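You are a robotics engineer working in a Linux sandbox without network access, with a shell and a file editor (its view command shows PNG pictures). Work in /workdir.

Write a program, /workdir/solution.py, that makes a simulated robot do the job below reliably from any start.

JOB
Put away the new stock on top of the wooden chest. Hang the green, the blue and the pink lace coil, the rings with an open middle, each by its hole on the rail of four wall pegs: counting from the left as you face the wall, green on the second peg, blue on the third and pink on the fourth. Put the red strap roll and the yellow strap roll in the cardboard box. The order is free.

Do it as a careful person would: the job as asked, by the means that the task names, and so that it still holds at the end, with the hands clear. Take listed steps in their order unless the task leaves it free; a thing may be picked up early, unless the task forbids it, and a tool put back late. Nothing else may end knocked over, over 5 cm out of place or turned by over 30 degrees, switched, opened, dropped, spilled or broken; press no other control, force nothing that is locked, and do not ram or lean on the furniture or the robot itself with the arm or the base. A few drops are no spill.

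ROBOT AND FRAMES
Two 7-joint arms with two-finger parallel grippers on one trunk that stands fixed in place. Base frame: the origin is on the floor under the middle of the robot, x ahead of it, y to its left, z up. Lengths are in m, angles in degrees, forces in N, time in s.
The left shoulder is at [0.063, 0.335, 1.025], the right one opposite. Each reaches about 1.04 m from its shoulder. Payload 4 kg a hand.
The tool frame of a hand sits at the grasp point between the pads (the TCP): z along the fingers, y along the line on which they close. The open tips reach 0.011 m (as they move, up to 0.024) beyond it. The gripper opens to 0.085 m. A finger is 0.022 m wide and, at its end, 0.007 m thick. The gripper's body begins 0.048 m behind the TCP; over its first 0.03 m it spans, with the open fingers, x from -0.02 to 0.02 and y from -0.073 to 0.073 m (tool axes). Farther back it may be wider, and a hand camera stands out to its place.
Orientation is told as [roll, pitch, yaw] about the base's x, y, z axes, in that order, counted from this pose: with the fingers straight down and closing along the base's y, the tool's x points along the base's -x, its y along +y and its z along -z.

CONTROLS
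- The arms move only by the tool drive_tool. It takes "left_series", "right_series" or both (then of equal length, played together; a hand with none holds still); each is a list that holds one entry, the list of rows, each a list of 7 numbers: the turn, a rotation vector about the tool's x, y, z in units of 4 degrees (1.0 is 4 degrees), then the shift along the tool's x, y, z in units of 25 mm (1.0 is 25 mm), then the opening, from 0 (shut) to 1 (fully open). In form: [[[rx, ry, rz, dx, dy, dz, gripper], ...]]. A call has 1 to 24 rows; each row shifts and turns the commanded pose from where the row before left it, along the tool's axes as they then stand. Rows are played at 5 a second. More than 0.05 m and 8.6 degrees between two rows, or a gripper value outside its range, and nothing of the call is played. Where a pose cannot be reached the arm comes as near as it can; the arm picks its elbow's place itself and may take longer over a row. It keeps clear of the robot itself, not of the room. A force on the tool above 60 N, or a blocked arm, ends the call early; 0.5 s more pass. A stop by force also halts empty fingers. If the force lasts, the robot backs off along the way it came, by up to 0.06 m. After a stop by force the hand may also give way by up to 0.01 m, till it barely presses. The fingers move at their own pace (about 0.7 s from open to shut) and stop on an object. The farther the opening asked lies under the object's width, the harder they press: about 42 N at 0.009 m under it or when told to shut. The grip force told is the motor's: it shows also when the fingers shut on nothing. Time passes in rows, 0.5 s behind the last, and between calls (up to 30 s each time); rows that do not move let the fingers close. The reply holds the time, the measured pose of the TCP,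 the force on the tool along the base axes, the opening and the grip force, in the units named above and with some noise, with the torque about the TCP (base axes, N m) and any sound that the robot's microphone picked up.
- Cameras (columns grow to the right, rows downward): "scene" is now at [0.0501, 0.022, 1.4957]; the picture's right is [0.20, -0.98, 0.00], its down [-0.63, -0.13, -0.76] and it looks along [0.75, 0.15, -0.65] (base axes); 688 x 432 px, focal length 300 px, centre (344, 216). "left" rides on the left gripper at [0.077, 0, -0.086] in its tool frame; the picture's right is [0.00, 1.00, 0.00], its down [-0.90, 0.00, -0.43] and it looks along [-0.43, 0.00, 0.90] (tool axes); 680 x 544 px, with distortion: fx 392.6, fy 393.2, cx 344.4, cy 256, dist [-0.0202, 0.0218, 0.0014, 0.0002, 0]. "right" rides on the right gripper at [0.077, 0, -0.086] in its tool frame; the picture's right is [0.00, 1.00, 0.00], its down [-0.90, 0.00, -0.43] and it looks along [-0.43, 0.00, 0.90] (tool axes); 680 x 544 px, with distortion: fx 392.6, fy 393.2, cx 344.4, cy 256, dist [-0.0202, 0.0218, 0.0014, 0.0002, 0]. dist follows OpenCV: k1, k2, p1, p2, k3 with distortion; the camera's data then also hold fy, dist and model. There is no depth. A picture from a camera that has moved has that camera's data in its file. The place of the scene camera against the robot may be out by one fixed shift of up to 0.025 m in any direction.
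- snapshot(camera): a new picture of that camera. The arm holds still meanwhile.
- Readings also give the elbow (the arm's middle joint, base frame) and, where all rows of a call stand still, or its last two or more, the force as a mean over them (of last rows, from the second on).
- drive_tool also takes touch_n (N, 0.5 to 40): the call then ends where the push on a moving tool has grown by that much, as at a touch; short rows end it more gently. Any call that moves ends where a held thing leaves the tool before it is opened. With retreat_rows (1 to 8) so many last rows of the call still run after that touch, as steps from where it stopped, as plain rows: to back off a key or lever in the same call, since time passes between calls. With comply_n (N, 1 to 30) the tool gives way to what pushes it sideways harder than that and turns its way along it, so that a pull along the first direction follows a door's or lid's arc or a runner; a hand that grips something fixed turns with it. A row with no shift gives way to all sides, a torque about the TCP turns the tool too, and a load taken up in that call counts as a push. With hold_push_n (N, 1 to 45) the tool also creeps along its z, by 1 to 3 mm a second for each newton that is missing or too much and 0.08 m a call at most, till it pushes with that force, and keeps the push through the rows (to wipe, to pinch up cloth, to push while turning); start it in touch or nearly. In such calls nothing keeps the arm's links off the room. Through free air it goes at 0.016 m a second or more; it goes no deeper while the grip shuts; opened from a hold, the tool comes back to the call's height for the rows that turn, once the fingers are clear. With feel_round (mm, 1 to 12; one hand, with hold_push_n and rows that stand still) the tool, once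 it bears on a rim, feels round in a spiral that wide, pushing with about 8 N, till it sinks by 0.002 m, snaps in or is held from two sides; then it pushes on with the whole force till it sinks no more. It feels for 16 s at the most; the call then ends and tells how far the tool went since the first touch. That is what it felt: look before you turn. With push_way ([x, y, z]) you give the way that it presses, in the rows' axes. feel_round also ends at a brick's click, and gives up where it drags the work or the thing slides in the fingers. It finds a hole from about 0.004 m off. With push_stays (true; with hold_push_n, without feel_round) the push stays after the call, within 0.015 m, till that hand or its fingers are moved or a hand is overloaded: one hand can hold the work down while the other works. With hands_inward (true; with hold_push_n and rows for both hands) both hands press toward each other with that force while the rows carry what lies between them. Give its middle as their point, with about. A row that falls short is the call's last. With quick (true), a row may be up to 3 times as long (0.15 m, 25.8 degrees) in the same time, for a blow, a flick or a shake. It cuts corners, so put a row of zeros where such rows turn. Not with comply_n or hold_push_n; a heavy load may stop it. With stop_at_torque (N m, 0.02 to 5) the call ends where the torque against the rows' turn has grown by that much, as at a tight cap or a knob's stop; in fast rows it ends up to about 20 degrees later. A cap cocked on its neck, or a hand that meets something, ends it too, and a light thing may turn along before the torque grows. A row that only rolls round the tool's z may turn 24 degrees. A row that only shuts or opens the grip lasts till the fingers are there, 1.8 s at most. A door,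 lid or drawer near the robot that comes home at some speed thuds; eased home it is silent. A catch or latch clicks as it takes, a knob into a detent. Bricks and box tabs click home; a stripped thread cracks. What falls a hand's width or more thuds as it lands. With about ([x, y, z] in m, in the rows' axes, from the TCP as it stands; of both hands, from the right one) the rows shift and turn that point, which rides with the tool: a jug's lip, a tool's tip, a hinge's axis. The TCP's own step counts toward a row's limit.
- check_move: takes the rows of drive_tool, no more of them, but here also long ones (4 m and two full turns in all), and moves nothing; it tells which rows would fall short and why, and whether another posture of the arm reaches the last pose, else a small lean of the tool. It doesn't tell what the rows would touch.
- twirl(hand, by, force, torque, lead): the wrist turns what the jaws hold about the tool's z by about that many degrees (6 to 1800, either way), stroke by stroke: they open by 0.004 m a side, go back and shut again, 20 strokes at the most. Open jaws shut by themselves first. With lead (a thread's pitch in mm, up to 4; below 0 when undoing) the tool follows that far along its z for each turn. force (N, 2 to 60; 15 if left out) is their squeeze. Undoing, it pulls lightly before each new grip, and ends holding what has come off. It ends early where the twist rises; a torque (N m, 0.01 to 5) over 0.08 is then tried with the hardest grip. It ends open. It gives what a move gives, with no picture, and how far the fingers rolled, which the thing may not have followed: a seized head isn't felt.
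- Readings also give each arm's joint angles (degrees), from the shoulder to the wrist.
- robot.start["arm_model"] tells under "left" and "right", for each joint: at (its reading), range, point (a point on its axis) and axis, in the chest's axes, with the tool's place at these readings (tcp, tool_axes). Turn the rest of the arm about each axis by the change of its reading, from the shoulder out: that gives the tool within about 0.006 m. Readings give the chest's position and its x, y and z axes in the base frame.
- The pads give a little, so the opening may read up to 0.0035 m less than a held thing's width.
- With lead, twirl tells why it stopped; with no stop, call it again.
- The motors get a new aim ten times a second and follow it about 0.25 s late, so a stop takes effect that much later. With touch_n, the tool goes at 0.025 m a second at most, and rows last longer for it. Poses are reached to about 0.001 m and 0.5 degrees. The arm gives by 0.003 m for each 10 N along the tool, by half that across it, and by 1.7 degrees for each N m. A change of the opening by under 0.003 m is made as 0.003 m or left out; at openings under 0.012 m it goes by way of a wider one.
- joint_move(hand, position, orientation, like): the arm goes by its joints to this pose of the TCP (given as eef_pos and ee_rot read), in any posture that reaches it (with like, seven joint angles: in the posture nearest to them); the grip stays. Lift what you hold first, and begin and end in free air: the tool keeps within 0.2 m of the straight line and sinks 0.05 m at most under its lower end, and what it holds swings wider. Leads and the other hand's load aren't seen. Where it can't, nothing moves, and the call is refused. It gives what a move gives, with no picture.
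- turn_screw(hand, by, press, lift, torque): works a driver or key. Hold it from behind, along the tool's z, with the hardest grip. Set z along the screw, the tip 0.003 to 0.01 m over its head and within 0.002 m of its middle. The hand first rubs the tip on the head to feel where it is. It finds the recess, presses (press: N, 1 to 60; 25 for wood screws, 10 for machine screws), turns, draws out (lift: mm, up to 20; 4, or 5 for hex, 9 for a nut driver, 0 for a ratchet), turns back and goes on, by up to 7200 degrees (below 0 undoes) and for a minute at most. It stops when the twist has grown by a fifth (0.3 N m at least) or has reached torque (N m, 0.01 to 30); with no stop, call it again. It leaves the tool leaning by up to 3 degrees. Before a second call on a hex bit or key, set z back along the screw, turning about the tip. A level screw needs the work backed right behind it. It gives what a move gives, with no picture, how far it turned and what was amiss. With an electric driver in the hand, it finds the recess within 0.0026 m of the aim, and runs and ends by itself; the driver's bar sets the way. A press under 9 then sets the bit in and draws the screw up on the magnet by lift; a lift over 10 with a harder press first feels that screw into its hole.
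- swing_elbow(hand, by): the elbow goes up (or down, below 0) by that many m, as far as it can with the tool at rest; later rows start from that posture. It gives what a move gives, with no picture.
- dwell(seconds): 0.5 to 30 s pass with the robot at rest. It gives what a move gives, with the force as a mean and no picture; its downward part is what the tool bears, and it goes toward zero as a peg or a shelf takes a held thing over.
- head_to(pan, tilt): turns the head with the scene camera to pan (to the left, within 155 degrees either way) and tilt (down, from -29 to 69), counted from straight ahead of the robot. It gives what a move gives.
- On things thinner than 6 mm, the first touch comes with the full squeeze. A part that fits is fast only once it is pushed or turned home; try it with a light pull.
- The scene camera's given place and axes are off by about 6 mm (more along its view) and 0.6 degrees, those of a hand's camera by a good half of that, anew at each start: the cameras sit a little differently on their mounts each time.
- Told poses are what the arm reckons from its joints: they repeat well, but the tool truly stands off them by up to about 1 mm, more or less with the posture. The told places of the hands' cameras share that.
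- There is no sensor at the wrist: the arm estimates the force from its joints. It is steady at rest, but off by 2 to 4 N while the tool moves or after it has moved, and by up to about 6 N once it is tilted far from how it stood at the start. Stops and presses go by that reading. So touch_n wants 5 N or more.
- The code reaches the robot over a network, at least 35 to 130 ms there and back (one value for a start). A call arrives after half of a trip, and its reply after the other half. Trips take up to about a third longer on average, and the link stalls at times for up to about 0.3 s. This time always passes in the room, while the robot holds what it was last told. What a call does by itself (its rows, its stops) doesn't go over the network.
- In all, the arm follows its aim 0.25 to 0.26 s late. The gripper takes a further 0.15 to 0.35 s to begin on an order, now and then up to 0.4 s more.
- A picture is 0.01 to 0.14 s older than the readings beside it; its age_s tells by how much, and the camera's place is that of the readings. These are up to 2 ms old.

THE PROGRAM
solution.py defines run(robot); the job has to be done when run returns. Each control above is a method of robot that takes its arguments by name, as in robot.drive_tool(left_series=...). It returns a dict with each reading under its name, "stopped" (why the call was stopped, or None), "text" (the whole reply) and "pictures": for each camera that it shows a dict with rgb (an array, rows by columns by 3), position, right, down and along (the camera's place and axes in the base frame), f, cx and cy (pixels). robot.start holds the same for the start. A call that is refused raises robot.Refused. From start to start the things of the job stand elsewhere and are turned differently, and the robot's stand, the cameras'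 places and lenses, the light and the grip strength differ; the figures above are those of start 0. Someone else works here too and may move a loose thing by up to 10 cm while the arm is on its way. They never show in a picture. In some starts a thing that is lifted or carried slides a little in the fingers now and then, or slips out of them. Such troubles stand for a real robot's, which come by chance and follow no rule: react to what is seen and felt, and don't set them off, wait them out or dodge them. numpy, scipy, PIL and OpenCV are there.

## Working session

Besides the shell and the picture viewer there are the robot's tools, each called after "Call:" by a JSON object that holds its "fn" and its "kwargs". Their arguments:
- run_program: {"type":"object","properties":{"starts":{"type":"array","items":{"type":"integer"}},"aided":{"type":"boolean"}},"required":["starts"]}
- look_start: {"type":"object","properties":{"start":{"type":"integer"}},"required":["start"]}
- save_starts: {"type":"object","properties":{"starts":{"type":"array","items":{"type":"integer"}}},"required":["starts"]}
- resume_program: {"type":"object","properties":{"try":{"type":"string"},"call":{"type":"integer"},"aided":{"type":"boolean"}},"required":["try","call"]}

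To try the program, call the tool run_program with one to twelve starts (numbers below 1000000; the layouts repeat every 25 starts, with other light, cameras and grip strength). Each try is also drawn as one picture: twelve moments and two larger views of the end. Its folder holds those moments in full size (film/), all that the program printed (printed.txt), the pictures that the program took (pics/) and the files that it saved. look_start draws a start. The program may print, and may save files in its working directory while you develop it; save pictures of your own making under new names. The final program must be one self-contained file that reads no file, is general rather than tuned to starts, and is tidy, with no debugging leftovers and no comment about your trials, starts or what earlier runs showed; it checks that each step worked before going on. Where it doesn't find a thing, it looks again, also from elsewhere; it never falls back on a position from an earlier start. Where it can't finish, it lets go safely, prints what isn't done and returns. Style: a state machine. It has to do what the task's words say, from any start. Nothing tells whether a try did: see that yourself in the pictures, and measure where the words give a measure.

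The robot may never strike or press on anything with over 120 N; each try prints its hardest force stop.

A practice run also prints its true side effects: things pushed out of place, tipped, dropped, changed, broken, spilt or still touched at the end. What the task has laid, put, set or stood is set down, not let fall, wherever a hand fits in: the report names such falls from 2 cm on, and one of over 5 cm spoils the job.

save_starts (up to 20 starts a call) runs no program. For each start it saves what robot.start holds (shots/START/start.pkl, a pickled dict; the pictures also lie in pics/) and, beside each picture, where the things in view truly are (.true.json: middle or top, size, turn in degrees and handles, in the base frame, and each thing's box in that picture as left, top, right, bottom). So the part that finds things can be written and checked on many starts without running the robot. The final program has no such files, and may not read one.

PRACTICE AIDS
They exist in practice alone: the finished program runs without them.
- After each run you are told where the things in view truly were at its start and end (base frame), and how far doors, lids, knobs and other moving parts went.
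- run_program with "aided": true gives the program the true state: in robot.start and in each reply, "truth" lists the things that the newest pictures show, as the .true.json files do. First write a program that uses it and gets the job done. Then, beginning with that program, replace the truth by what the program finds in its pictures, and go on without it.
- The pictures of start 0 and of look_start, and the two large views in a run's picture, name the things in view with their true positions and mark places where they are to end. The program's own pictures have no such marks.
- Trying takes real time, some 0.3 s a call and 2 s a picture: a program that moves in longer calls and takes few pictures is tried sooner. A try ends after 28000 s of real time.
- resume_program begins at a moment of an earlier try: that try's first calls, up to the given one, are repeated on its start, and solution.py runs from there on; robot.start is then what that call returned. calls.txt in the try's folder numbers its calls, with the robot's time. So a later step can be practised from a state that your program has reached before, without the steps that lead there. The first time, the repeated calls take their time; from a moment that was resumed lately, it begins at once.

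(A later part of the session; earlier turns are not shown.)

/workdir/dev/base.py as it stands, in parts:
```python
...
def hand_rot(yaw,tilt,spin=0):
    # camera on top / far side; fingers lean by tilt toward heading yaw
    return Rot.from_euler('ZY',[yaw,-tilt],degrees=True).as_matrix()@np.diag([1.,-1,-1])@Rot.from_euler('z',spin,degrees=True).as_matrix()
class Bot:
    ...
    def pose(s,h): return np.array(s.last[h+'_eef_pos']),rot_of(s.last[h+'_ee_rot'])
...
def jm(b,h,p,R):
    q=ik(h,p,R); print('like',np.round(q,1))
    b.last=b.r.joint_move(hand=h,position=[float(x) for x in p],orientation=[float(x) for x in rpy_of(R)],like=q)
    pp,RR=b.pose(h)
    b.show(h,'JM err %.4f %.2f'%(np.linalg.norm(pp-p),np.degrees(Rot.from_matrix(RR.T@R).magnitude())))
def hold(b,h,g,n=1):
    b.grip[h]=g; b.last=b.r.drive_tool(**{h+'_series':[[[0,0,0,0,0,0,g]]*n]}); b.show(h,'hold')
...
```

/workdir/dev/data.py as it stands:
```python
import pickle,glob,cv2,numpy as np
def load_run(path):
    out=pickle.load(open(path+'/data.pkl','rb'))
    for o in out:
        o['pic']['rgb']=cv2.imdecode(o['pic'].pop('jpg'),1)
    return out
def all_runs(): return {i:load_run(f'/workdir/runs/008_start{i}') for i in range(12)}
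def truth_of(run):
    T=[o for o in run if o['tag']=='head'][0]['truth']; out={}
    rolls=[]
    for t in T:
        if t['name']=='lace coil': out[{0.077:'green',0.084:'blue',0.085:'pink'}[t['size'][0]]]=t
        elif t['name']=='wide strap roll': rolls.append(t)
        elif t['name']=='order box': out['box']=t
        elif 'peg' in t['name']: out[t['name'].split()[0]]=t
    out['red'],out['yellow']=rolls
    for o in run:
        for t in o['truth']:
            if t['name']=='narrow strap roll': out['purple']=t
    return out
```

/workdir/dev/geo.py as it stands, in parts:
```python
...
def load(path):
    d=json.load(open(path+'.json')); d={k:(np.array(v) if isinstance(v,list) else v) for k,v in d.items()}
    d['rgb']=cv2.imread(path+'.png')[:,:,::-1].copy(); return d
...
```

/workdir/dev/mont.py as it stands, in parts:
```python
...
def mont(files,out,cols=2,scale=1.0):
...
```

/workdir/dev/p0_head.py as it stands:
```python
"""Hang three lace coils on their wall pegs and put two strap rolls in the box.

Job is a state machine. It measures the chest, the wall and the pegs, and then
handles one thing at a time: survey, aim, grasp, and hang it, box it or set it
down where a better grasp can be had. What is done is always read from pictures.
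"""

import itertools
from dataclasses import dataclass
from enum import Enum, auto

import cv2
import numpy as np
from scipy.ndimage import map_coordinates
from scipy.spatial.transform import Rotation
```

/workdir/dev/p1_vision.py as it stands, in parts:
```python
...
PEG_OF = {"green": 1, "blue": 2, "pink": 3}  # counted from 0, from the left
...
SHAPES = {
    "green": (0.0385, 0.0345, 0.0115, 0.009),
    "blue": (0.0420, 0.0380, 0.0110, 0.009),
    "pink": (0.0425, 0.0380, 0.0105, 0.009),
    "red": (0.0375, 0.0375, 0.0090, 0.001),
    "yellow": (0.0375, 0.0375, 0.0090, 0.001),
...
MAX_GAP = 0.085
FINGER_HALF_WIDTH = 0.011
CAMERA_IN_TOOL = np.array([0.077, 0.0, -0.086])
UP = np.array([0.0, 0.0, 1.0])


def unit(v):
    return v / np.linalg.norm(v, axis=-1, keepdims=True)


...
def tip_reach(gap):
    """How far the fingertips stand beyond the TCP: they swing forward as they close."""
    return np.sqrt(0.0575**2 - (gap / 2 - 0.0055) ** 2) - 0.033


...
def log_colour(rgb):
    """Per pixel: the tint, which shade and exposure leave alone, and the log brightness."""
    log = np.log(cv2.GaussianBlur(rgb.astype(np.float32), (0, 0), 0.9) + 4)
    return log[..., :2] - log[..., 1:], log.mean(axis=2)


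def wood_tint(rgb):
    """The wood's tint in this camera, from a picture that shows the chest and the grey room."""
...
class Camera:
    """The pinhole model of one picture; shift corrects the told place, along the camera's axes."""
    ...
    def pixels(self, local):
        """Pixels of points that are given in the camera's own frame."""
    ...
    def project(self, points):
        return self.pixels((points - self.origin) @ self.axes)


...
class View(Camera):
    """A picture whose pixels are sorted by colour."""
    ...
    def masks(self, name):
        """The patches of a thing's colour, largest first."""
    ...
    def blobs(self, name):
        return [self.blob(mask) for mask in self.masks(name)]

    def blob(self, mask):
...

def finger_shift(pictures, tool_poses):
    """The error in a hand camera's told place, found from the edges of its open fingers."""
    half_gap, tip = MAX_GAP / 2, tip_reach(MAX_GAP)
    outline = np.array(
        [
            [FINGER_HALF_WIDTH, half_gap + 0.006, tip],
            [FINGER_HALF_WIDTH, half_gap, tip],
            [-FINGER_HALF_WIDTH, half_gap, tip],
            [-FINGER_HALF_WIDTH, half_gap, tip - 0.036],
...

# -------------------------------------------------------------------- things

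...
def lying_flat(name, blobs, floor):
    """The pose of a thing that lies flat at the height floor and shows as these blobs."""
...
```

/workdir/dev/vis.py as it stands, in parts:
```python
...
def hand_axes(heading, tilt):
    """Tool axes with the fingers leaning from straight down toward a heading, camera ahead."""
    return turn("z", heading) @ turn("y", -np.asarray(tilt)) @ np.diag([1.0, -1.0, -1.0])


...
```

```bash
cd /workdir; python3 - <<'E'
import re
s=open('dev/p1_vision.py').read()
a=s.index('def finger_shift'); b=s.index('# -------------------------------------------------------------------- things')
new='''def finger_shift(pictures):
    """The error in a hand camera's told place, found from the edges of its open finger pads."""
    half, inner, tip = FINGER_HALF_WIDTH, MAX_GAP / 2, tip_reach(MAX_GAP)
    ends = np.array(  # each edge runs with its brighter side on the right
        [
            [[0.010, inner + 0.006, tip - 0.0026], [0.010, inner + 0.001, tip - 0.0026]],
            [[0.004, inner, tip], [-0.004, inner, tip]],
            [[-half, inner, tip - 0.008], [-half, inner, tip - 0.034]],
            [[half, inner + 0.0013, tip - 0.034], [half, inner + 0.0013, tip - 0.008]],
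            [[half, inner + 0.006, tip - 0.037], [half, inner + 0.002, tip - 0.037]],
        ]
    )
    ends = np.concatenate([ends, ends[:, ::-1] * [1, -1, 1]])
    local = (np.linspace(ends[:, 0], ends[:, 1], 8, axis=1) - CAMERA_IN_TOOL) @ CAMERA_AXES
    camera = Camera(pictures[0])
    brighter = unit(np.diff(camera.pixels(local[:, [0, -1]]), axis=1))[..., ::-1] * [-1, 1]
    image = np.mean([log_colour(picture["rgb"])[1] for picture in pictures], axis=0)
    shift = np.zeros(3)
    for span, count, width in ((0.014, 25, 3.0), (0.002, 11, 1.5), (0.0004, 7, 1.5)):
        steps = np.linspace(-span, span, count)
        shifts = shift + np.array(list(itertools.product(steps, repeat=3)))
        spots = camera.pixels(local - shifts[:, None, None])
        bright, dark = (
            map_coordinates(image, (spots + sign * width * brighter).T[::-1], order=1).T
            for sign in (1, -1)
        )
        shift = shifts[np.tanh(bright - dark).sum(axis=(1, 2)).argmax()]
    return shift


'''
s=s[:a]+new+s[b:]
s=s.replace('''CAMERA_IN_TOOL = np.array([0.077, 0.0, -0.086])
''','''CAMERA_IN_TOOL = np.array([0.077, 0.0, -0.086])
CAMERA_AXES = np.array([[0.0, -0.903, -0.430], [1.0, 0.0, 0.0], [0.0, -0.430, 0.903]])
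''')
s=s.replace('''log = np.log(cv2.GaussianBlur(rgb.astype(np.float32), (0, 0), 0.9) + 4)''','''log = cv2.GaussianBlur(np.log(rgb.astype(np.float32) + 4), (0, 0), 0.9)''')
open('dev/p1_vision.py','w').write(s)
E
cat dev/p0_head.py dev/p1_vision.py > dev/vis.py
cat > dev/t_vis.py <<'E'
import sys,pickle,time; sys.path.insert(0,'/workdir/dev')
from data import *; from vis import *
np.set_printoptions(precision=1,suppress=True,linewidth=200)
D=all_runs(); E={}; CAL={}; TC=pickle.load(open('dev/truecal.pkl','rb'))
for i,run in D.items():
    T=truth_of(run); st=pickle.load(open(f'/workdir/shots/{i}/start.pkl','rb'))
    wood={};shift={'scene':np.zeros(3)}
    for o in run:
        if o['tag'] in('over','head'): wood[o['cam']]=wood_tint(o['pic']['rgb'])
        if o['tag']=='over':
            h=o['cam']; t=time.time()
            a=finger_shift([o['pic'],st['pictures'][h]])
            pv=[p['pic'] for p in run if p['tag']=='peg' and p['cam']==h]
            b=finger_shift(pv); c=finger_shift([o['pic']])
            x=TC[i,h]; eff=x[:3]+np.cross(x[3:6],[0,0.026,0.122])
            shift[h]=a; print(i,h,'shift',a*1e3,(b-a)*1e3,(c-a)*1e3,(a-eff)*1e3,'%.2fs'%(time.time()-t))
    CAL[i]=(wood,shift)
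    for o in run:
        if o['tag']=='peg': continue
        v=View(o['pic'],shift[o['cam']],wood[o['cam']])
        for name in SHAPES:
            if name not in T: continue
            c=np.array(T[name]['centre'])
            bl=[b for b in v.blobs(name) if np.linalg.norm(np.cross(c-b.origin,b.ray))<(0.04 if name!='box' else 0.08)]
            if not bl or bl[0].whole<(0.85 if name!='box' else 0.6): 
                if o['tag']=='head': print('   missing',i,name,[b.whole for b in bl])
                continue
            th=lying_flat(name,bl[:1],0.86)
            e=th.centre-c; yaw=np.degrees(np.arctan2(th.axes[1,0],th.axes[0,0]))
            ey=(yaw-T[name]['yaw']+90)%180-90 if name in PEG_OF or name=='box' else 0
            r=unit(v.axes[:,0]*[1,1,0]); f=np.cross(UP,r)
            E.setdefault((o['tag'].split()[0],name),[]).append([e@f*1e3,e@r*1e3,ey,th.misfit*1e3])
for k,v in sorted(E.items()):
    v=np.array(v); print(k,len(v),'mean',v.mean(0),'sd',v.std(0),'max',np.abs(v).max(0))
pickle.dump(CAL,open('/workdir/dev/cal.pkl','wb'))
E
python3 dev/t_vis.py
```

```text
0 left shift [1.9 4.9 5.7] [ 0.   0.  -0.1] [0. 0. 0.] [-1.5  0.2  0.4] 2.23s
0 right shift [-2.9  0.8  1.2] [0. 0. 0.] [0. 0. 0.] [-0.5  1.   0.7] 2.09s
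1 left shift [ 0.1  2.1 -0.1] [-0.1  0.1  0.3] [-0.1  0.   0. ] [0.9 0.3 0.7] 2.16s
1 right shift [0.3 1.2 6.5] [-0.1  0.   0. ] [0. 0. 0.] [2.5 0.7 1.2] 1.92s
2 left shift [ 0.8 -0.9  4.7] [0.  0.1 0.1] [0. 0. 0.] [-0.7  0.6  0.1] 2.72s
2 right shift [-1.9 -0.4  1.5] [-0.1 -0.  -0.1] [0. 0. 0.] [-0.1  1.6  1.5] 2.70s
3 left shift [3.4 1.7 6.9] [ 0. -0. -0.] [0. 0. 0.] [-0.9  0.   1.3] 2.58s
3 right shift [ 0.   1.4 -3. ] [-0.1  0.  -0. ] [ 0.  0. -0.] [-2.  -0.2  1.3] 2.39s
4 left shift [0.4 4.9 2.5] [0. 0. 0.] [0. 0. 0.] [ 0.1 -0.1  0.9] 2.67s
4 right shift [0.1 3.6 0.8] [0.  0.  0.1] [ 0.  0. -0.] [-0.6  1.5  1.3] 2.72s
5 left shift [ 5.6  1.7 -1.7] [-0.1  0.1 -0. ] [-0.1  0.   0. ] [-0.6 -0.1  1.2] 2.60s
5 right shift [2.3 2.7 9. ] [0. 0. 0.] [0. 0. 0.] [-0.3  0.8  0.3] 2.61s
6 left shift [-0.1  4.  -1.2] [0. 0. 0.] [0.  0.  0.1] [0.2 0.8 1. ] 1.93s
6 right shift [-0.3 -0.3  3.7] [0. 0. 0.] [0.  0.  0.1] [0.4 0.8 0.1] 1.91s
7 left shift [2.9 1.7 3.9] [ 0.   0.1 -0. ] [0.  0.1 0. ] [-0.3 -0.3  0.9] 2.01s
7 right shift [4.3 3.8 3.8] [0. 0. 0.] [0. 0. 0.] [-0.4  1.   1. ] 1.98s
8 left shift [ 1.2  2.6 -0.9] [ 0.   0.  -0.1] [0. 0. 0.] [-1.8  0.6  2.6] 2.65s
8 right shift [ 0.4 -1.7 -0.1] [0. 0. 0.] [0.  0.  0.1] [1.1 1.1 0.8] 2.70s
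9 left shift [-2.9 -1.8 -1.9] [-0.1  0.7 -0.9] [0. 0. 0.] [ 0.5 -0.3  1.4] 2.63s
9 right shift [2.5 2.1 1.4] [0. 0. 0.] [0. 0. 0.] [ 1.  -0.2  2.2] 2.61s
10 left shift [-2.7  0.1  0.3] [ 0.  0. -0.] [ 0.  0. -0.] [-1.3  0.3  0.9] 2.28s
10 right shift [ 1.3  2.2 -0.4] [ 0.  -0.1  0. ] [ 0.  -0.1  0. ] [-1.8  1.5  0.9] 2.46s
11 left shift [2.1 2.9 8.7] [0. 0. 0.] [0. 0. 0.] [0.8 0.8 1.1] 2.86s
11 right shift [1.8 3.  0.7] [ 0. -0. -0.] [ 0.  -0.1 -0.1] [-0.5 -0.5  1.1] 2.70s
('head', 'blue') 12 mean [ 6.6 -2.2  9.   1.8] sd [12.3 10.3 32.5  0.7] max [28.4 23.2 59.2  2.7]
('head', 'box') 12 mean [ 8.8 -7.   0.3  2.4] sd [14.7 15.7  1.3  0.8] max [32.9 39.5  2.9  3.8]
('head', 'green') 12 mean [ 5.5 -5.8 -2.8  1.3] sd [12.7 10.4 15.5  0.6] max [25.6 19.  35.8  2.5]
('head', 'pink') 12 mean [ 7.  -0.6  5.9  0.6] sd [14.  11.3  4.2  0.1] max [32.  29.3 12.7  0.8]
('head', 'purple') 12 mean [14.6  0.4  0.   0.8] sd [15.5 12.8  0.   0.3] max [40.  36.4  0.   1.3]
('head', 'red') 12 mean [15.3 -6.5  0.   0.8] sd [17.7 12.9  0.   0.2] max [50.5 29.   0.   1.3]
('head', 'yellow') 12 mean [17.6 -2.3  0.   0.9] sd [17.3 13.6  0.   0.3] max [46.5 36.9  0.   1.4]
('look', 'blue') 24 mean [-2.1  0.1 -3.2  0.7] sd [1.3 2.2 3.6 0.2] max [4.7 4.8 9.5 1. ]
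('look', 'box') 12 mean [ 1.  -0.7 -0.   1.4] sd [1.7 1.5 0.8 0.7] max [5.  3.6 1.9 2.5]
('look', 'green') 21 mean [-0.3  0.1 -4.1  0.7] sd [ 2.   1.5 12.1  0.4] max [ 4.7  3.3 31.8  1.8]
('look', 'pink') 15 mean [-1.2 -0.9  4.8  0.5] sd [1.3 1.4 3.  0. ] max [3.3 3.5 7.8 0.6]
('look', 'purple') 6 mean [-1.9 -0.1  0.   1.3] sd [1.  1.5 0.  1. ] max [4.  2.8 0.  3.5]
('look', 'red') 25 mean [-0.1 -0.3  0.   0.4] sd [1.4 1.2 0.  0.1] max [3.3 3.3 0.  0.8]
('look', 'yellow') 19 mean [-0.5 -0.1  0.   0.3] sd [0.9 1.6 0.  0.1] max [2.8 3.4 0.  0.5]
('over', 'blue') 19 mean [-2.5 -1.3 -3.3  1.5] sd [ 2.3  3.1 18.3  0.4] max [ 8.2  6.3 52.5  2.2]
('over', 'box') 20 mean [-2.  -0.2 -0.2  1.9] sd [5.2 2.4 1.  0.6] max [19.1  4.9  1.9  3.1]
('over', 'green') 21 mean [-2.   0.8 -2.9  1. ] sd [2.9 2.9 9.4 0.4] max [11.3  5.6 23.2  1.8]
('over', 'pink') 17 mean [-2.3 -1.9  6.5  0.5] sd [2.  2.5 5.  0.1] max [ 6.8  9.1 14.9  0.7]
('over', 'purple') 24 mean [-0.1 -0.7  0.   0.6] sd [2.9 2.4 0.  0.2] max [6.  6.4 0.  0.8]
('over', 'red') 23 mean [ 1.  -0.7  0.   0.6] sd [2.8 2.1 0.  0.1] max [7.8 4.3 0.  0.7]
('over', 'yellow') 24 mean [ 0.1 -0.5  0.   0.6] sd [3.6 2.4 0.  0.1] max [8.3 5.4 0.  0.8]
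```

```bash
cd /workdir; cat > /tmp/o.py <<'E'
import sys,pickle,time; sys.path.insert(0,'/workdir/dev')
from data import *; from vis import *; from mont import mont
CAL=pickle.load(open('dev/cal.pkl','rb')); D=all_runs(); ims=[]
for name in('green','blue'):
  L=[]
  for i,run in D.items():
    T=truth_of(run); wood,shift=CAL[i]
    for o in run:
        if not o['tag'].startswith('look'): continue
        v=View(o['pic'],shift[o['cam']],wood[o['cam']]); c=np.array(T[name]['centre'])
        for m in v.masks(name):
            b=v.blob(m)
            if np.linalg.norm(np.cross(c-b.origin,b.ray))>0.04 or b.whole<0.85: continue
            th=lying_flat(name,[b],0.86); yaw=np.degrees(np.arctan2(th.axes[1,0],th.axes[0,0])); ey=(yaw-T[name]['yaw']+90)%180-90
            u=v.project(c); im=cv2.resize((255*(o['pic']['rgb'][:,:,::-1]/255.)**0.7).astype(np.uint8),None,fx=2,fy=2)
            cs=cv2.findContours(cv2.resize(m.astype(np.uint8),None,fx=2,fy=2,interpolation=0),cv2.RETR_LIST,cv2.CHAIN_APPROX_NONE)[0]; cv2.drawContours(im,cs,-1,(0,255,255),1)
            a=np.radians(T[name]['yaw']); d=np.array([np.cos(a),np.sin(a),0])*SHAPES[name][0]
            cv2.line(im,tuple((v.project(c-d)*2).astype(int)),tuple((v.project(c+d)*2).astype(int)),(0,0,255),1)
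            im=cv2.getRectSubPix(im,(340,340),tuple(map(float,u*2))); e=(th.centre-c)*1e3
            cv2.putText(im,'%d %.1f %.1f %.0f w%.2f'%(i,e[0],e[1],ey,b.whole),(3,14),0,0.5,(255,255,255),1)
            L.append((np.linalg.norm(e)+abs(ey)/6,im))
            break
  L.sort(key=lambda x:-x[0]); ims+=[l[1] for l in L[:7]+L[-3:]]
mont(ims,'/tmp/m.png',5,1)
E
python3 /tmp/o.py
```

```text
(no output)
```

View /tmp/m.png

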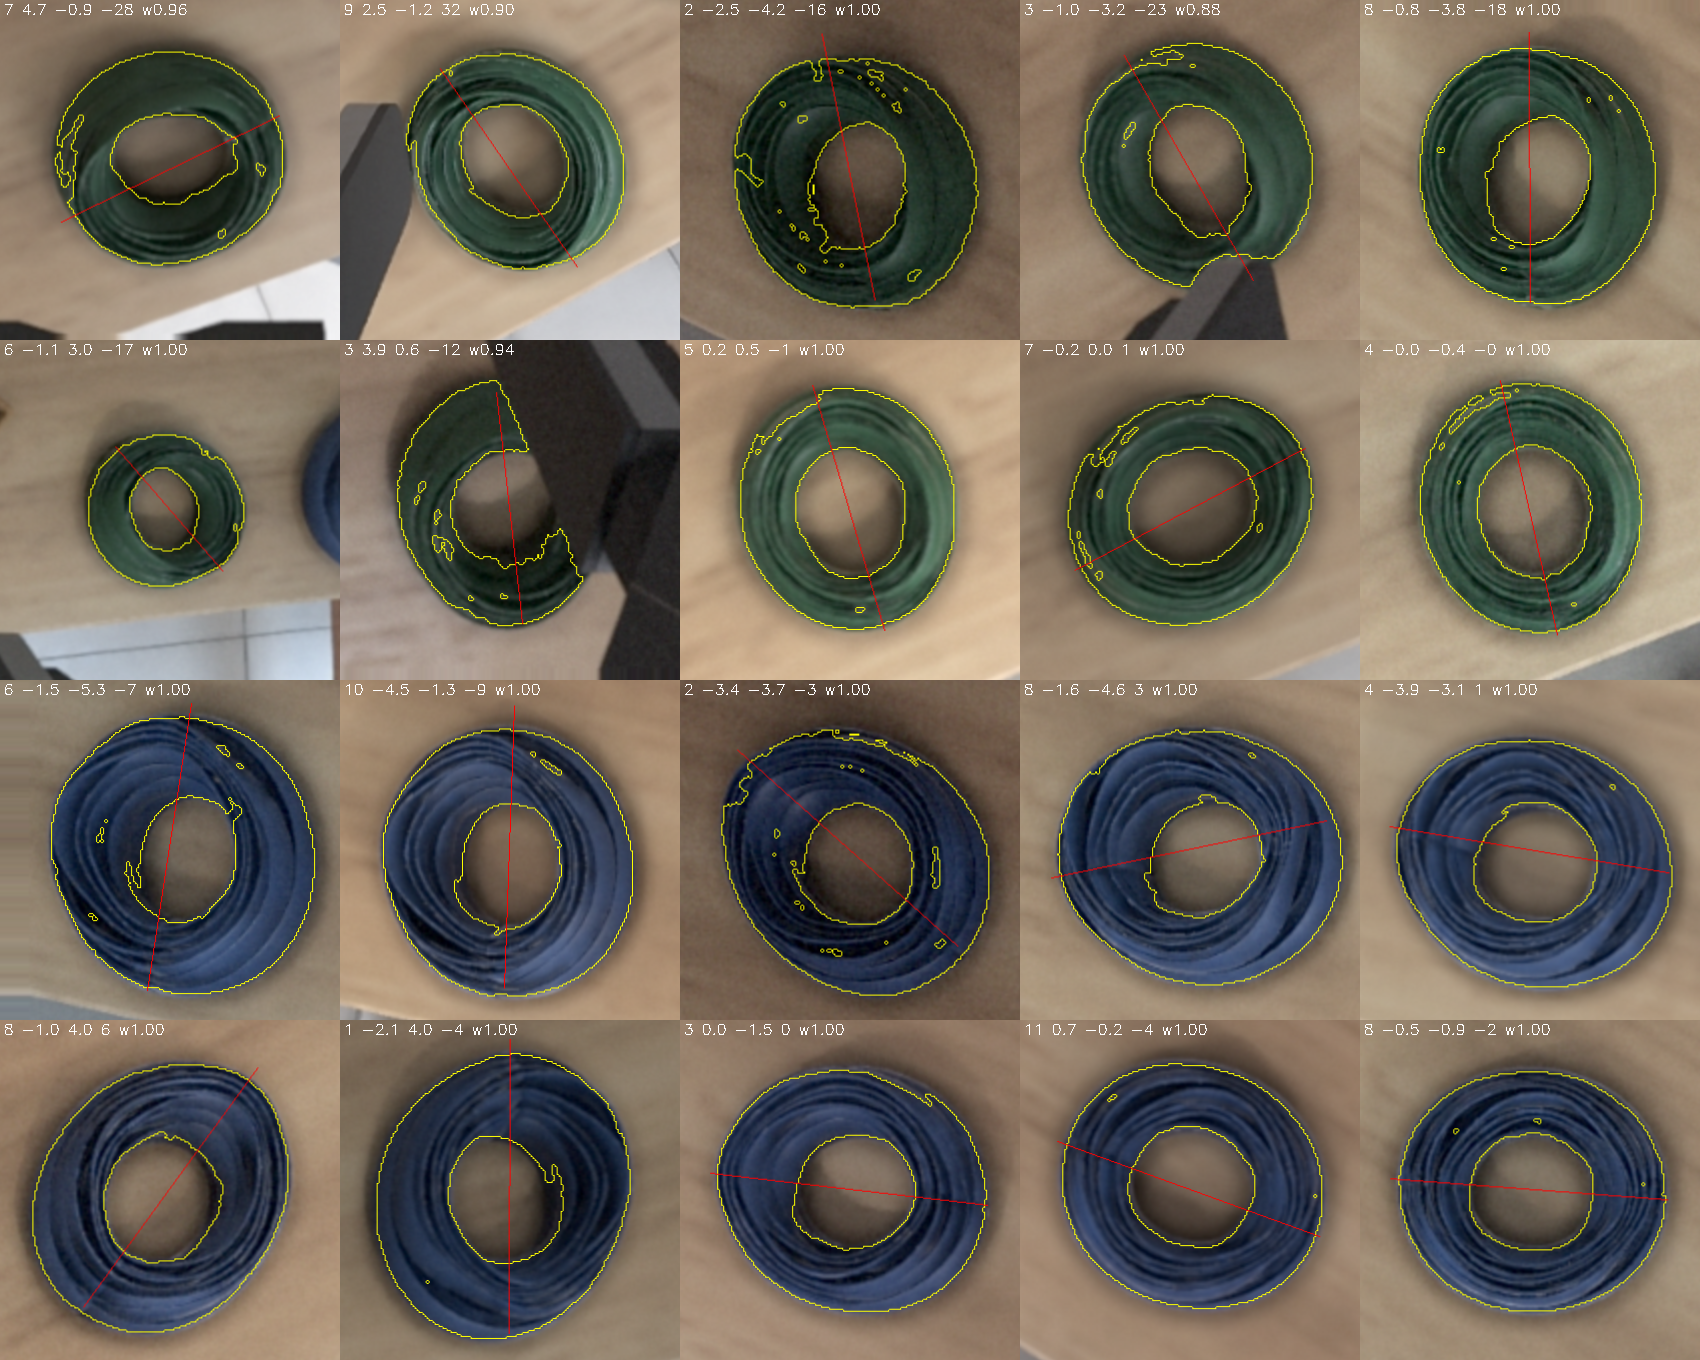

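```bash
cd /workdir; cat dev/base.py > solution.py; cat >> solution.py <<'E'
def run(robot):
    b=Bot(robot); out=[]
    def snap(c,tag):
        r=robot.snapshot(camera=c); out.append(dict(cam=c,tag=tag,pic=dict(r['pictures'][c]),pose={h:b.pose(h) for h in('left','right')},last={k:v for k,v in b.last.items() if k!='pictures'}))
    jm(b,'right',np.array([0.33,-0.33,1.10]),hand_rot(0,10))
    b.last=robot.head_to(pan=5,tilt=20)
    for hd,g in ((-90,1),(0,1),(0,0.5),(0,0),(180,0.88)):
        jm(b,'left',np.array([0.45,0.10,1.22]),hand_rot(hd,0))
        hold(b,'left',g,2); snap('scene',str(hd)); snap('left',str(hd))
    hold(b,'left',1,2)
    jm(b,'left',np.array([0.45,0.15,1.15]),hand_rot(0,0))
    jm(b,'right',np.array([0.45,-0.10,1.26]),hand_rot(80,100))
    hold(b,'right',1,2); snap('right','side')
    for hd in(-45,-90,90):
        jm(b,'left',np.array([0.45,0.2,1.15]),hand_rot(hd,0)); hold(b,'left',1,2); snap('right','front')
    pickle.dump(out,open('hand.pkl','wb'))
E
```

```text
(no output)
```

Call:
{"fn": "run_program", "kwargs": {"starts": [4], "aided": true}}

```text
start 4: the program crashed; ended at 50 s after 25 calls; force stops 0; side effects: none; picture: runs/009_start4/film.png
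truly, at the start (base frame, m): lace coil middle [0.511, -0.103, 0.871], turned 96.0 degrees; third coil peg top [0.835, -0.07, 1.162], turned -90.0 degrees; lace coil middle [0.501, 0.153, 0.871], turned 171.0 degrees; second coil peg top [0.835, 0.09, 1.162], turned -90.0 degrees; lace coil middle [0.494, -0.211, 0.871], turned 162.0 degrees; fourth coil peg top [0.835, -0.23, 1.162], turned -90.0 degrees; wide strap roll middle [0.753, 0.043, 0.869], turned -40.0 degrees; order box middle [0.733, 0.269, 0.885], turned 178.0 degrees; wide strap roll middle [0.763, -0.107, 0.869], turned 131.0 degrees
truly, at the end (base frame, m): lace coil middle [0.511, -0.103, 0.871], turned 96.0 degrees; third coil peg top [0.835, -0.07, 1.162], turned -90.0 degrees; lace coil middle [0.501, 0.153, 0.871], turned 171.0 degrees; second coil peg top [0.835, 0.09, 1.162], turned -90.0 degrees; lace coil middle [0.494, -0.211, 0.871], turned 162.0 degrees; fourth coil peg top [0.835, -0.23, 1.162], turned -90.0 degrees; wide strap roll middle [0.753, 0.043, 0.869], turned -40.0 degrees; order box middle [0.733, 0.269, 0.885], turned 178.0 degrees; wide strap roll middle [0.763, -0.107, 0.869], turned 131.0 degrees; narrow strap roll middle [0.675, -0.21, 0.866], turned 78.0 degrees
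[0.4503, 0.1001, 1.2203] [0.0, -0.1, 179.9] q [30.3, 22.5, 0.2, 45.7, -0.2, 111.8, -30.1] el [0.2022, 0.253, 1.413] F [0.6, -0.3, 0.9] gap 0.0853 0.1 None
hold left 24.7 [0.4503, 0.1001, 1.2202] [0.0, -0.1, 179.9] q [30.3, 22.5, 0.2, 45.7, -0.2, 111.8, -30.1] el [0.2022, 0.253, 1.413] F [0.5, -0.5, 0.8] gap 0.0425 0.1 None
like [ 30.5  22.4   0.   45.9   0.  111.7 -30.5]
JM err 0.0004 0.14 left 25.6 [0.4503, 0.1001, 1.2202] [0.0, -0.1, 179.9] q [30.3, 22.5, 0.2, 45.7, -0.2, 111.8, -30.1] el [0.2022, 0.253, 1.413] F [0.4, -0.5, 0.6] gap 0.0425 0.0 None
hold left 27.2 [0.4503, 0.1001, 1.2203] [0.0, -0.1, 179.9] q [30.3, 22.5, 0.2, 45.7, -0.2, 111.8, -30.1] el [0.2022, 0.253, 1.413] F [0.3, -0.4, 0.6] gap 0.0 34.3 None
like [ 30.5  22.4   0.   45.9   0.  111.7 149.5]
JM err 0.0005 0.37 left 37.1 [0.4496, 0.0997, 1.2202] [-0.2, -0.1, 0.3] q [29.8, 22.3, -1.1, 46.2, 0.3, 111.3, 149.1] el [0.2011, 0.2561, 1.4139] F [1.3, 0.6, 1.1] gap 0.0 35.3 None
hold left 38.9 [0.4496, 0.0996, 1.2202] [-0.2, -0.1, 0.0] q [29.7, 22.3, -1.2, 46.2, 0.3, 111.3, 149.3] el [0.2011, 0.2561, 1.4139] F [1.2, -0.5, 0.6] gap 0.0753 0.1 None
hold left 40.4 [0.4496, 0.0996, 1.2202] [-0.2, -0.1, 0.0] q [29.7, 22.3, -1.2, 46.2, 0.3, 111.3, 149.3] el [0.2011, 0.2561, 1.4139] F [1.2, -0.3, 0.7] gap 0.0853 0.1 None
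like [ 24.8  16.1   0.   68.3   0.   95.6 -24.8]
JM err 0.0005 0.22 left 49.9 [0.4505, 0.1498, 1.15] [0.0, -0.2, 179.9] q [24.8, 16.3, 0.4, 68.1, -0.2, 95.8, -24.3] el [0.1699, 0.2852, 1.4289] F [1.6, -0.3, 0.8] gap 0.0853 0.1 None
like [-11.8  16.7   0.  118.   84.1 -98.3 -45.8]
Traceback (most recent call last):
  File "solution.py", line 79, in run
    jm(b,'right',np.array([0.45,-0.10,1.26]),hand_rot(80,100))
    ~~^^^^^^^^^^^^^^^^^^^^^^^^^^^^^^^^^^^^^^^^^^^^^^^^^^^^^^^^
  File "solution.py", line 50, in jm
    b.last=b.r.joint_move(hand=h,position=[float(x) for x in p],orientation=[float(x) for x in rpy_of(R)],like=q)
           ~~~~~~~~~~~~~~^^^^^^^^^^^^^^^^^^^^^^^^^^^^^^^^^^^^^^^^^^^^^^^^^^^^^^^^^^^^^^^^^^^^^^^^^^^^^^^^^^^^^^^^
Refused: it found no way there; nothing moved
```

```bash
cd /workdir; ls runs/009_start4/pics/*.png; cat > /tmp/o.py <<'E'
import sys,glob; sys.path.insert(0,'/workdir/dev')
from vis import *; from mont import mont; import geo
fs=sorted(glob.glob('runs/009_start4/pics/*scene.png'))[1:]
ims=[]
for f,hd in zip(fs,(-90,0,0,0,180)):
    d=geo.load(f[:-4]); c=Camera(d); R=hand_axes(hd,0); p=np.array([0.45,0.1,1.22])
    im=cv2.resize((255*(d['rgb'][:,:,::-1]/255.)**0.6).astype(np.uint8),None,fx=3,fy=3,interpolation=cv2.INTER_CUBIC)
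    ax=0 if hd==-90 else 1
    for a in np.arange(-0.1,0.121,0.02):
        for z in np.arange(-0.32,0.03,0.02):
            q=np.zeros(3); q[ax]=a; q[2]=z
            u=c.project(p+R@q); cv2.circle(im,tuple(((u+.5)*3).astype(int)),3 if abs(a)<1e-6 or abs(z*10-round(z*10))<1e-6 else 2,(0,0,255) if abs(a)<1e-6 or abs(z*10-round(z*10))<1e-6 else (0,255,0),-1)
    ims.append(im[100:1000,550:1250])
mont(ims,'/tmp/m.png',3,0.9)
E
python3 /tmp/o.py
```

```text
runs/009_start4/pics/000_left.png
runs/009_start4/pics/000_right.png
runs/009_start4/pics/000_scene.png
runs/009_start4/pics/007_scene.png
runs/009_start4/pics/008_left.png
runs/009_start4/pics/012_scene.png
runs/009_start4/pics/013_left.png
runs/009_start4/pics/016_scene.png
runs/009_start4/pics/017_left.png
runs/009_start4/pics/020_scene.png
runs/009_start4/pics/021_left.png
runs/009_start4/pics/025_scene.png
runs/009_start4/pics/026_left.png
```

View /tmp/m.png

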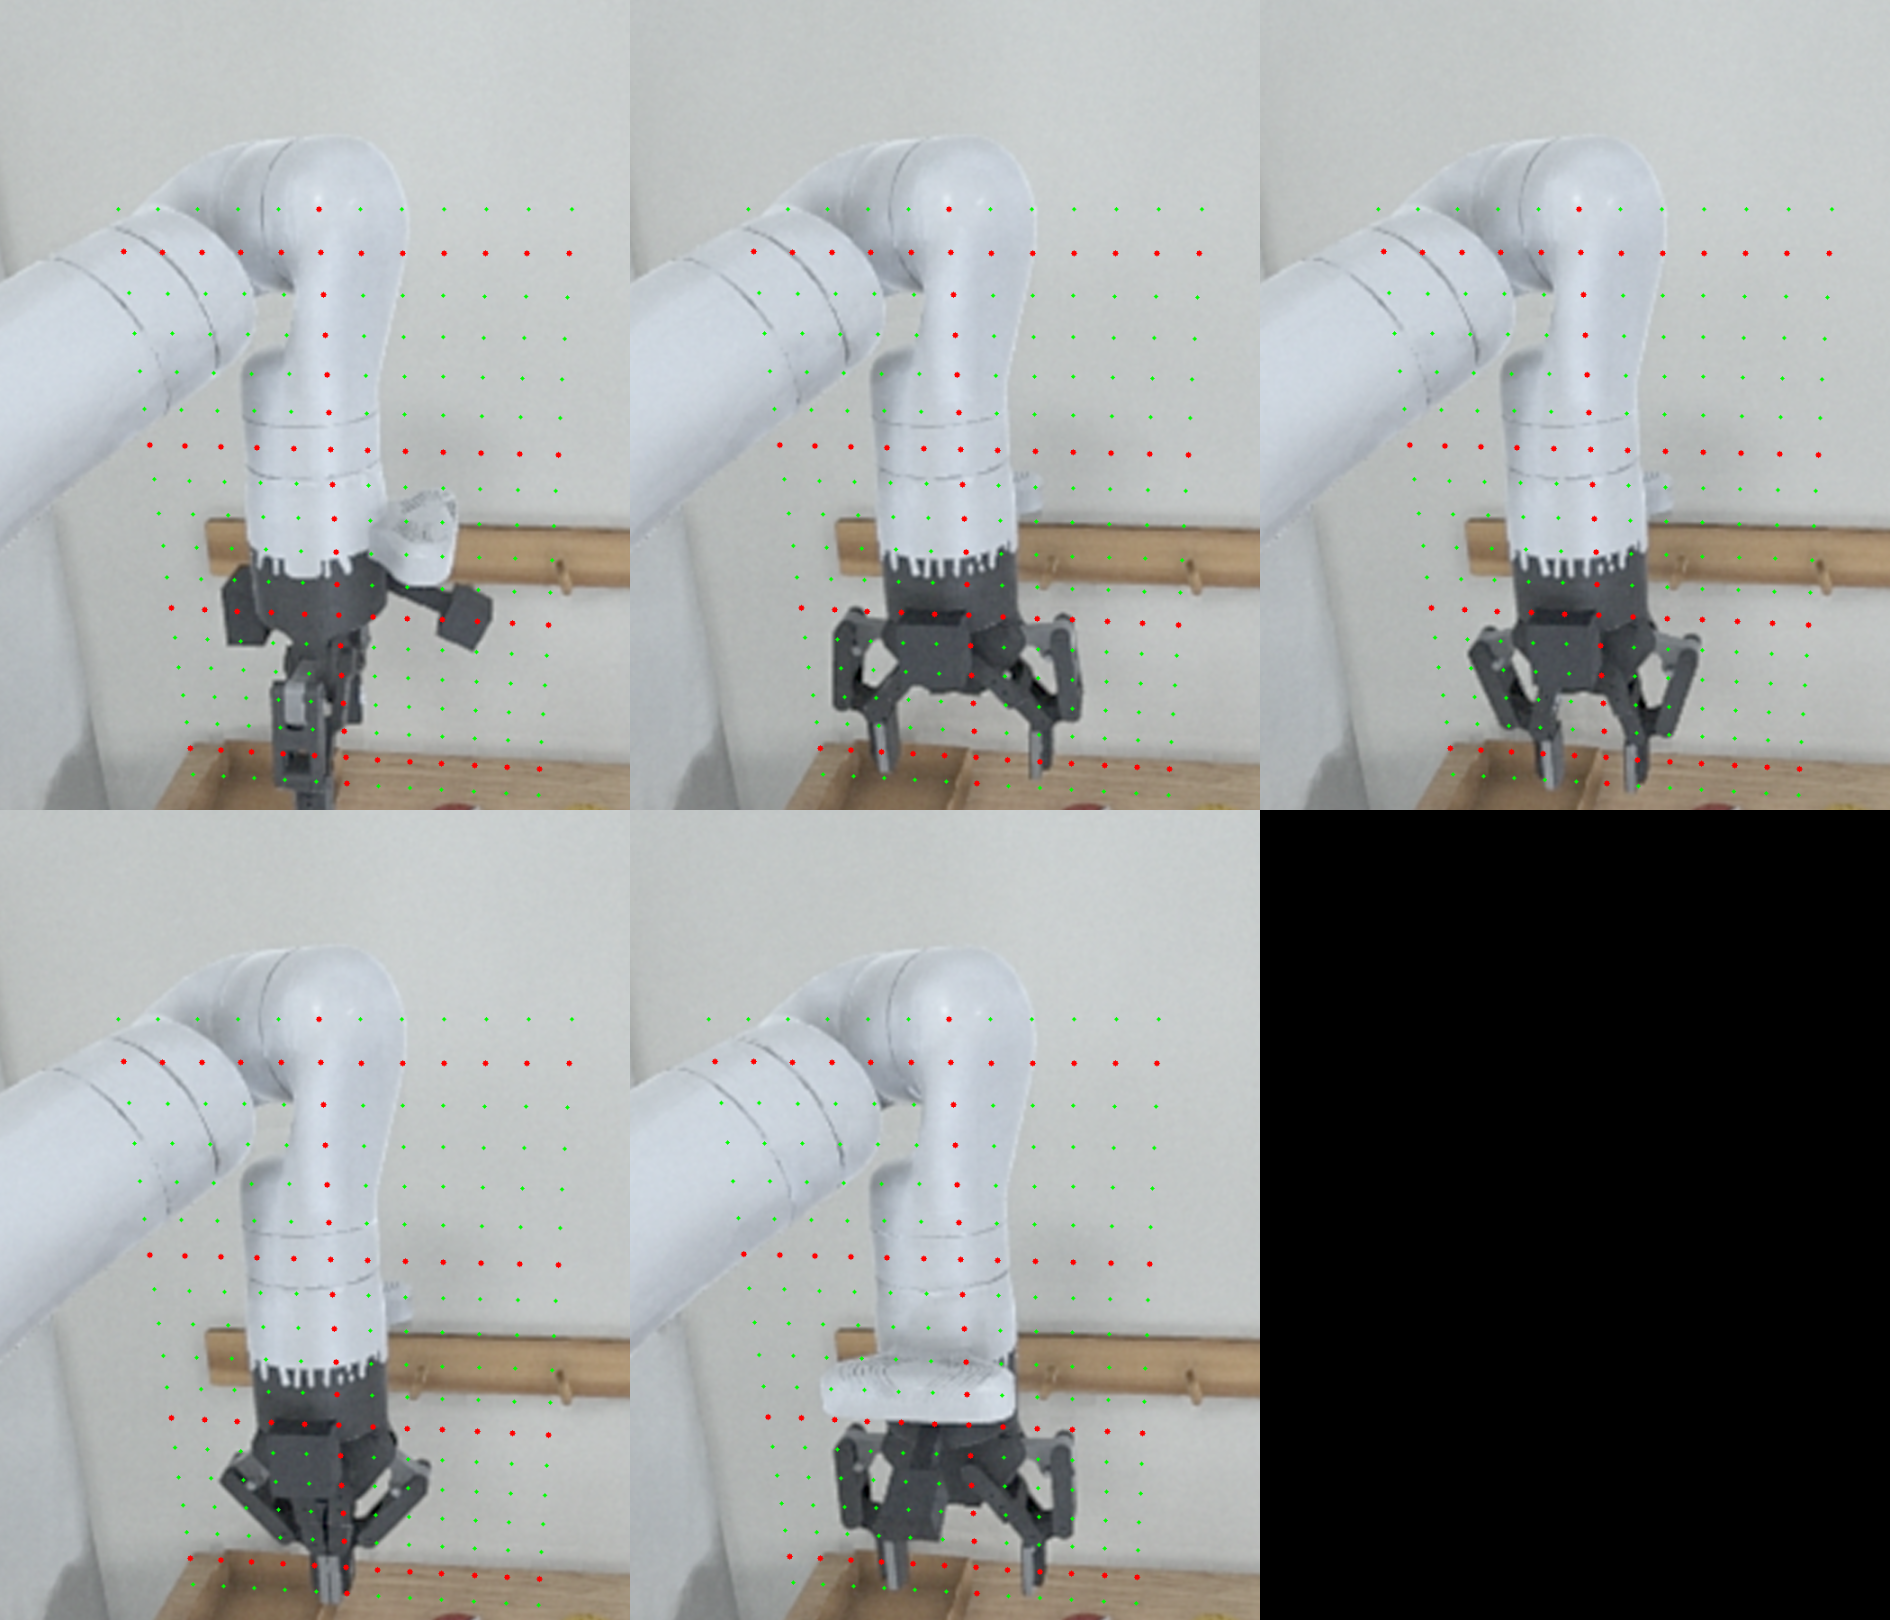

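```bash
cd /workdir; python3 - <<'E'
import pickle
st=pickle.load(open('shots/0/start.pkl','rb'))
print(st.keys())
import pprint; pprint.pprint(st['arm_model']['left'],width=200)
for i in range(12):
    st=pickle.load(open(f'shots/{i}/start.pkl','rb')); print(i,st['chest position'],st['left_eef_pos'],st['right_eef_pos'],st['left_ee_rot'],st['right_ee_rot'],st['head pan, tilt'])
E
cat runs/004_start1/calls.txt | cut -c1-220 | head -40; python3 --version
```

```text
dict_keys(['stopped', 'text', 'clock', 'left_eef_pos', 'left_ee_rot', 'left_contact_force', 'left_wrist_torque', 'left_finger_gap', 'left_grip_force', 'left_joint angles', 'left_elbow', 'right_eef_pos', 'right_ee_rot', 'right_contact_force', 'right_wrist_torque', 'right_finger_gap', 'right_grip_force', 'right_joint angles', 'right_elbow', 'chest position', 'chest axes', 'head pan, tilt', 'pictures', 'arm_model'])
{'at': [30.75, 9.12, -5.5, 62.2, 0.76, 108.77, 143.91],
 'axis': [[0.0, 0.0, -1.0], [0.5113, 0.8594, 0.0], [0.1362, -0.081, 0.9874], [0.5902, 0.8071, -0.0152], [0.7674, -0.5551, 0.3209], [0.5869, 0.8097, -0.0027], [-0.0024, -0.0016, -1.0]],
 'point': [[0.06, 0.33, -0.1284], [0.0627, 0.3346, 0.0], [0.0947, 0.323, 0.2077], [0.1196, 0.3009, 0.4155], [0.2757, 0.18, 0.4825], [0.3569, 0.1211, 0.5165], [0.3564, 0.1206, 0.3491]],
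 'range': [[-175.0, 175.0], [-126.0, 126.0], [-175.0, 175.0], [2.0, 145.0], [-175.0, 175.0], [-117.0, 117.0], [-175.0, 175.0]],
 'slides': [False, False, False, False, False, False, False],
 'tcp': [0.3561, 0.1204, 0.207],
 'tool_axes': [[-1.0, -0.0027, 0.0024], [-0.0027, 1.0, -0.0016], [-0.0024, -0.0016, -1.0]]}
0 [0.0001, -0.0001, 1.0246] [0.3559, 0.1204, 1.2319] [0.325, -0.1888, 1.2323] [-0.1, 0.1, 0.1] [0.0, 0.0, 0.0] [11.7, 40.3]
1 [0.0001, -0.0001, 1.0247] [0.3533, 0.1279, 1.2321] [0.3501, -0.1385, 1.2316] [-0.1, 0.1, -0.1] [-0.1, 0.2, -0.1] [-1.9, 41.1]
2 [0.0001, 0.0001, 1.0247] [0.3618, 0.1046, 1.2329] [0.3414, -0.1585, 1.2316] [0.0, -0.2, 0.0] [0.0, 0.1, -0.1] [5.8, 39.6]
3 [0.0001, -0.0, 1.0248] [0.3564, 0.1206, 1.2608] [0.3558, -0.1222, 1.2318] [0.0, 0.0, 0.0] [0.0, 0.0, 0.1] [17.1, 29.3]
4 [-0.0001, 0.0001, 1.0248] [0.3421, 0.1546, 1.2321] [0.3536, -0.1282, 1.259] [0.0, 0.0, -0.1] [0.0, 0.1, 0.0] [11.1, 43.2]
5 [-0.0001, 0.0002, 1.0247] [0.3612, 0.1062, 1.2573] [0.3468, -0.1459, 1.232] [0.0, 0.0, 0.0] [0.0, 0.0, 0.0] [16.7, 40.4]
6 [-0.0001, -0.0001, 1.0249] [0.3625, 0.1002, 1.2321] [0.336, -0.1697, 1.2323] [0.0, 0.0, -0.1] [0.0, -0.1, 0.0] [0.4, 39.8]
7 [0.0, 0.0, 1.0247] [0.342, 0.1566, 1.232] [0.3288, -0.1825, 1.2319] [0.0, 0.0, -0.1] [0.0, 0.0, -0.1] [14.4, 35.6]
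8 [0.0001, -0.0001, 1.0249] [0.3546, 0.1249, 1.2317] [0.3145, -0.2078, 1.2317] [0.2, 0.1, 0.1] [0.0, 0.0, -0.1] [-11.8, 37.4]
9 [0.0001, 0.0001, 1.0248] [0.3574, 0.1171, 1.2595] [0.349, -0.142, 1.2317] [0.0, 0.0, 0.0] [-0.1, 0.0, -0.1] [-2.2, 37.4]
10 [-0.0001, -0.0, 1.0249] [0.3305, 0.1802, 1.2322] [0.3506, -0.1339, 1.2321] [0.0, 0.0, 0.0] [-0.1, 0.1, 0.1] [5.1, 43.9]
11 [-0.0001, -0.0, 1.0249] [0.3535, 0.1258, 1.232] [0.3496, -0.1388, 1.232] [0.0, 0.0, -0.1] [0.0, 0.0, 0.0] [15.0, 42.9]
1 8.1 s joint_move
2 16.2 s joint_move
3 17.3 s head_to
4 17.4 s snapshot
5 20.2 s joint_move
6 23.8 s dwell
7 23.9 s snapshot
8 24.9 s drive_tool
9 27.2 s drive_tool
10 29.1 s drive_tool
11 29.2 s snapshot
12 30.9 s drive_tool
13 31.0 s snapshot
14 37.2 s joint_move
15 37.3 s snapshot
16 38.5 s drive_tool
17 38.5 s snapshot
18 42.5 s drive_tool
19 42.6 s snapshot
20 46.4 s drive_tool
21 46.5 s snapshot
22 47.7 s drive_tool
23 47.7 s snapshot
24 50.9 s drive_tool
25 51.0 s snapshot
26 57.5 s joint_move
27 59.9 s joint_move
28 63.4 s dwell
29 63.5 s snapshot
30 64.5 s drive_tool
31 66.9 s drive_tool
32 68.7 s drive_tool
33 68.7 s snapshot
34 70.0 s drive_tool
35 70.0 s snapshot
Python 3.13.15
```

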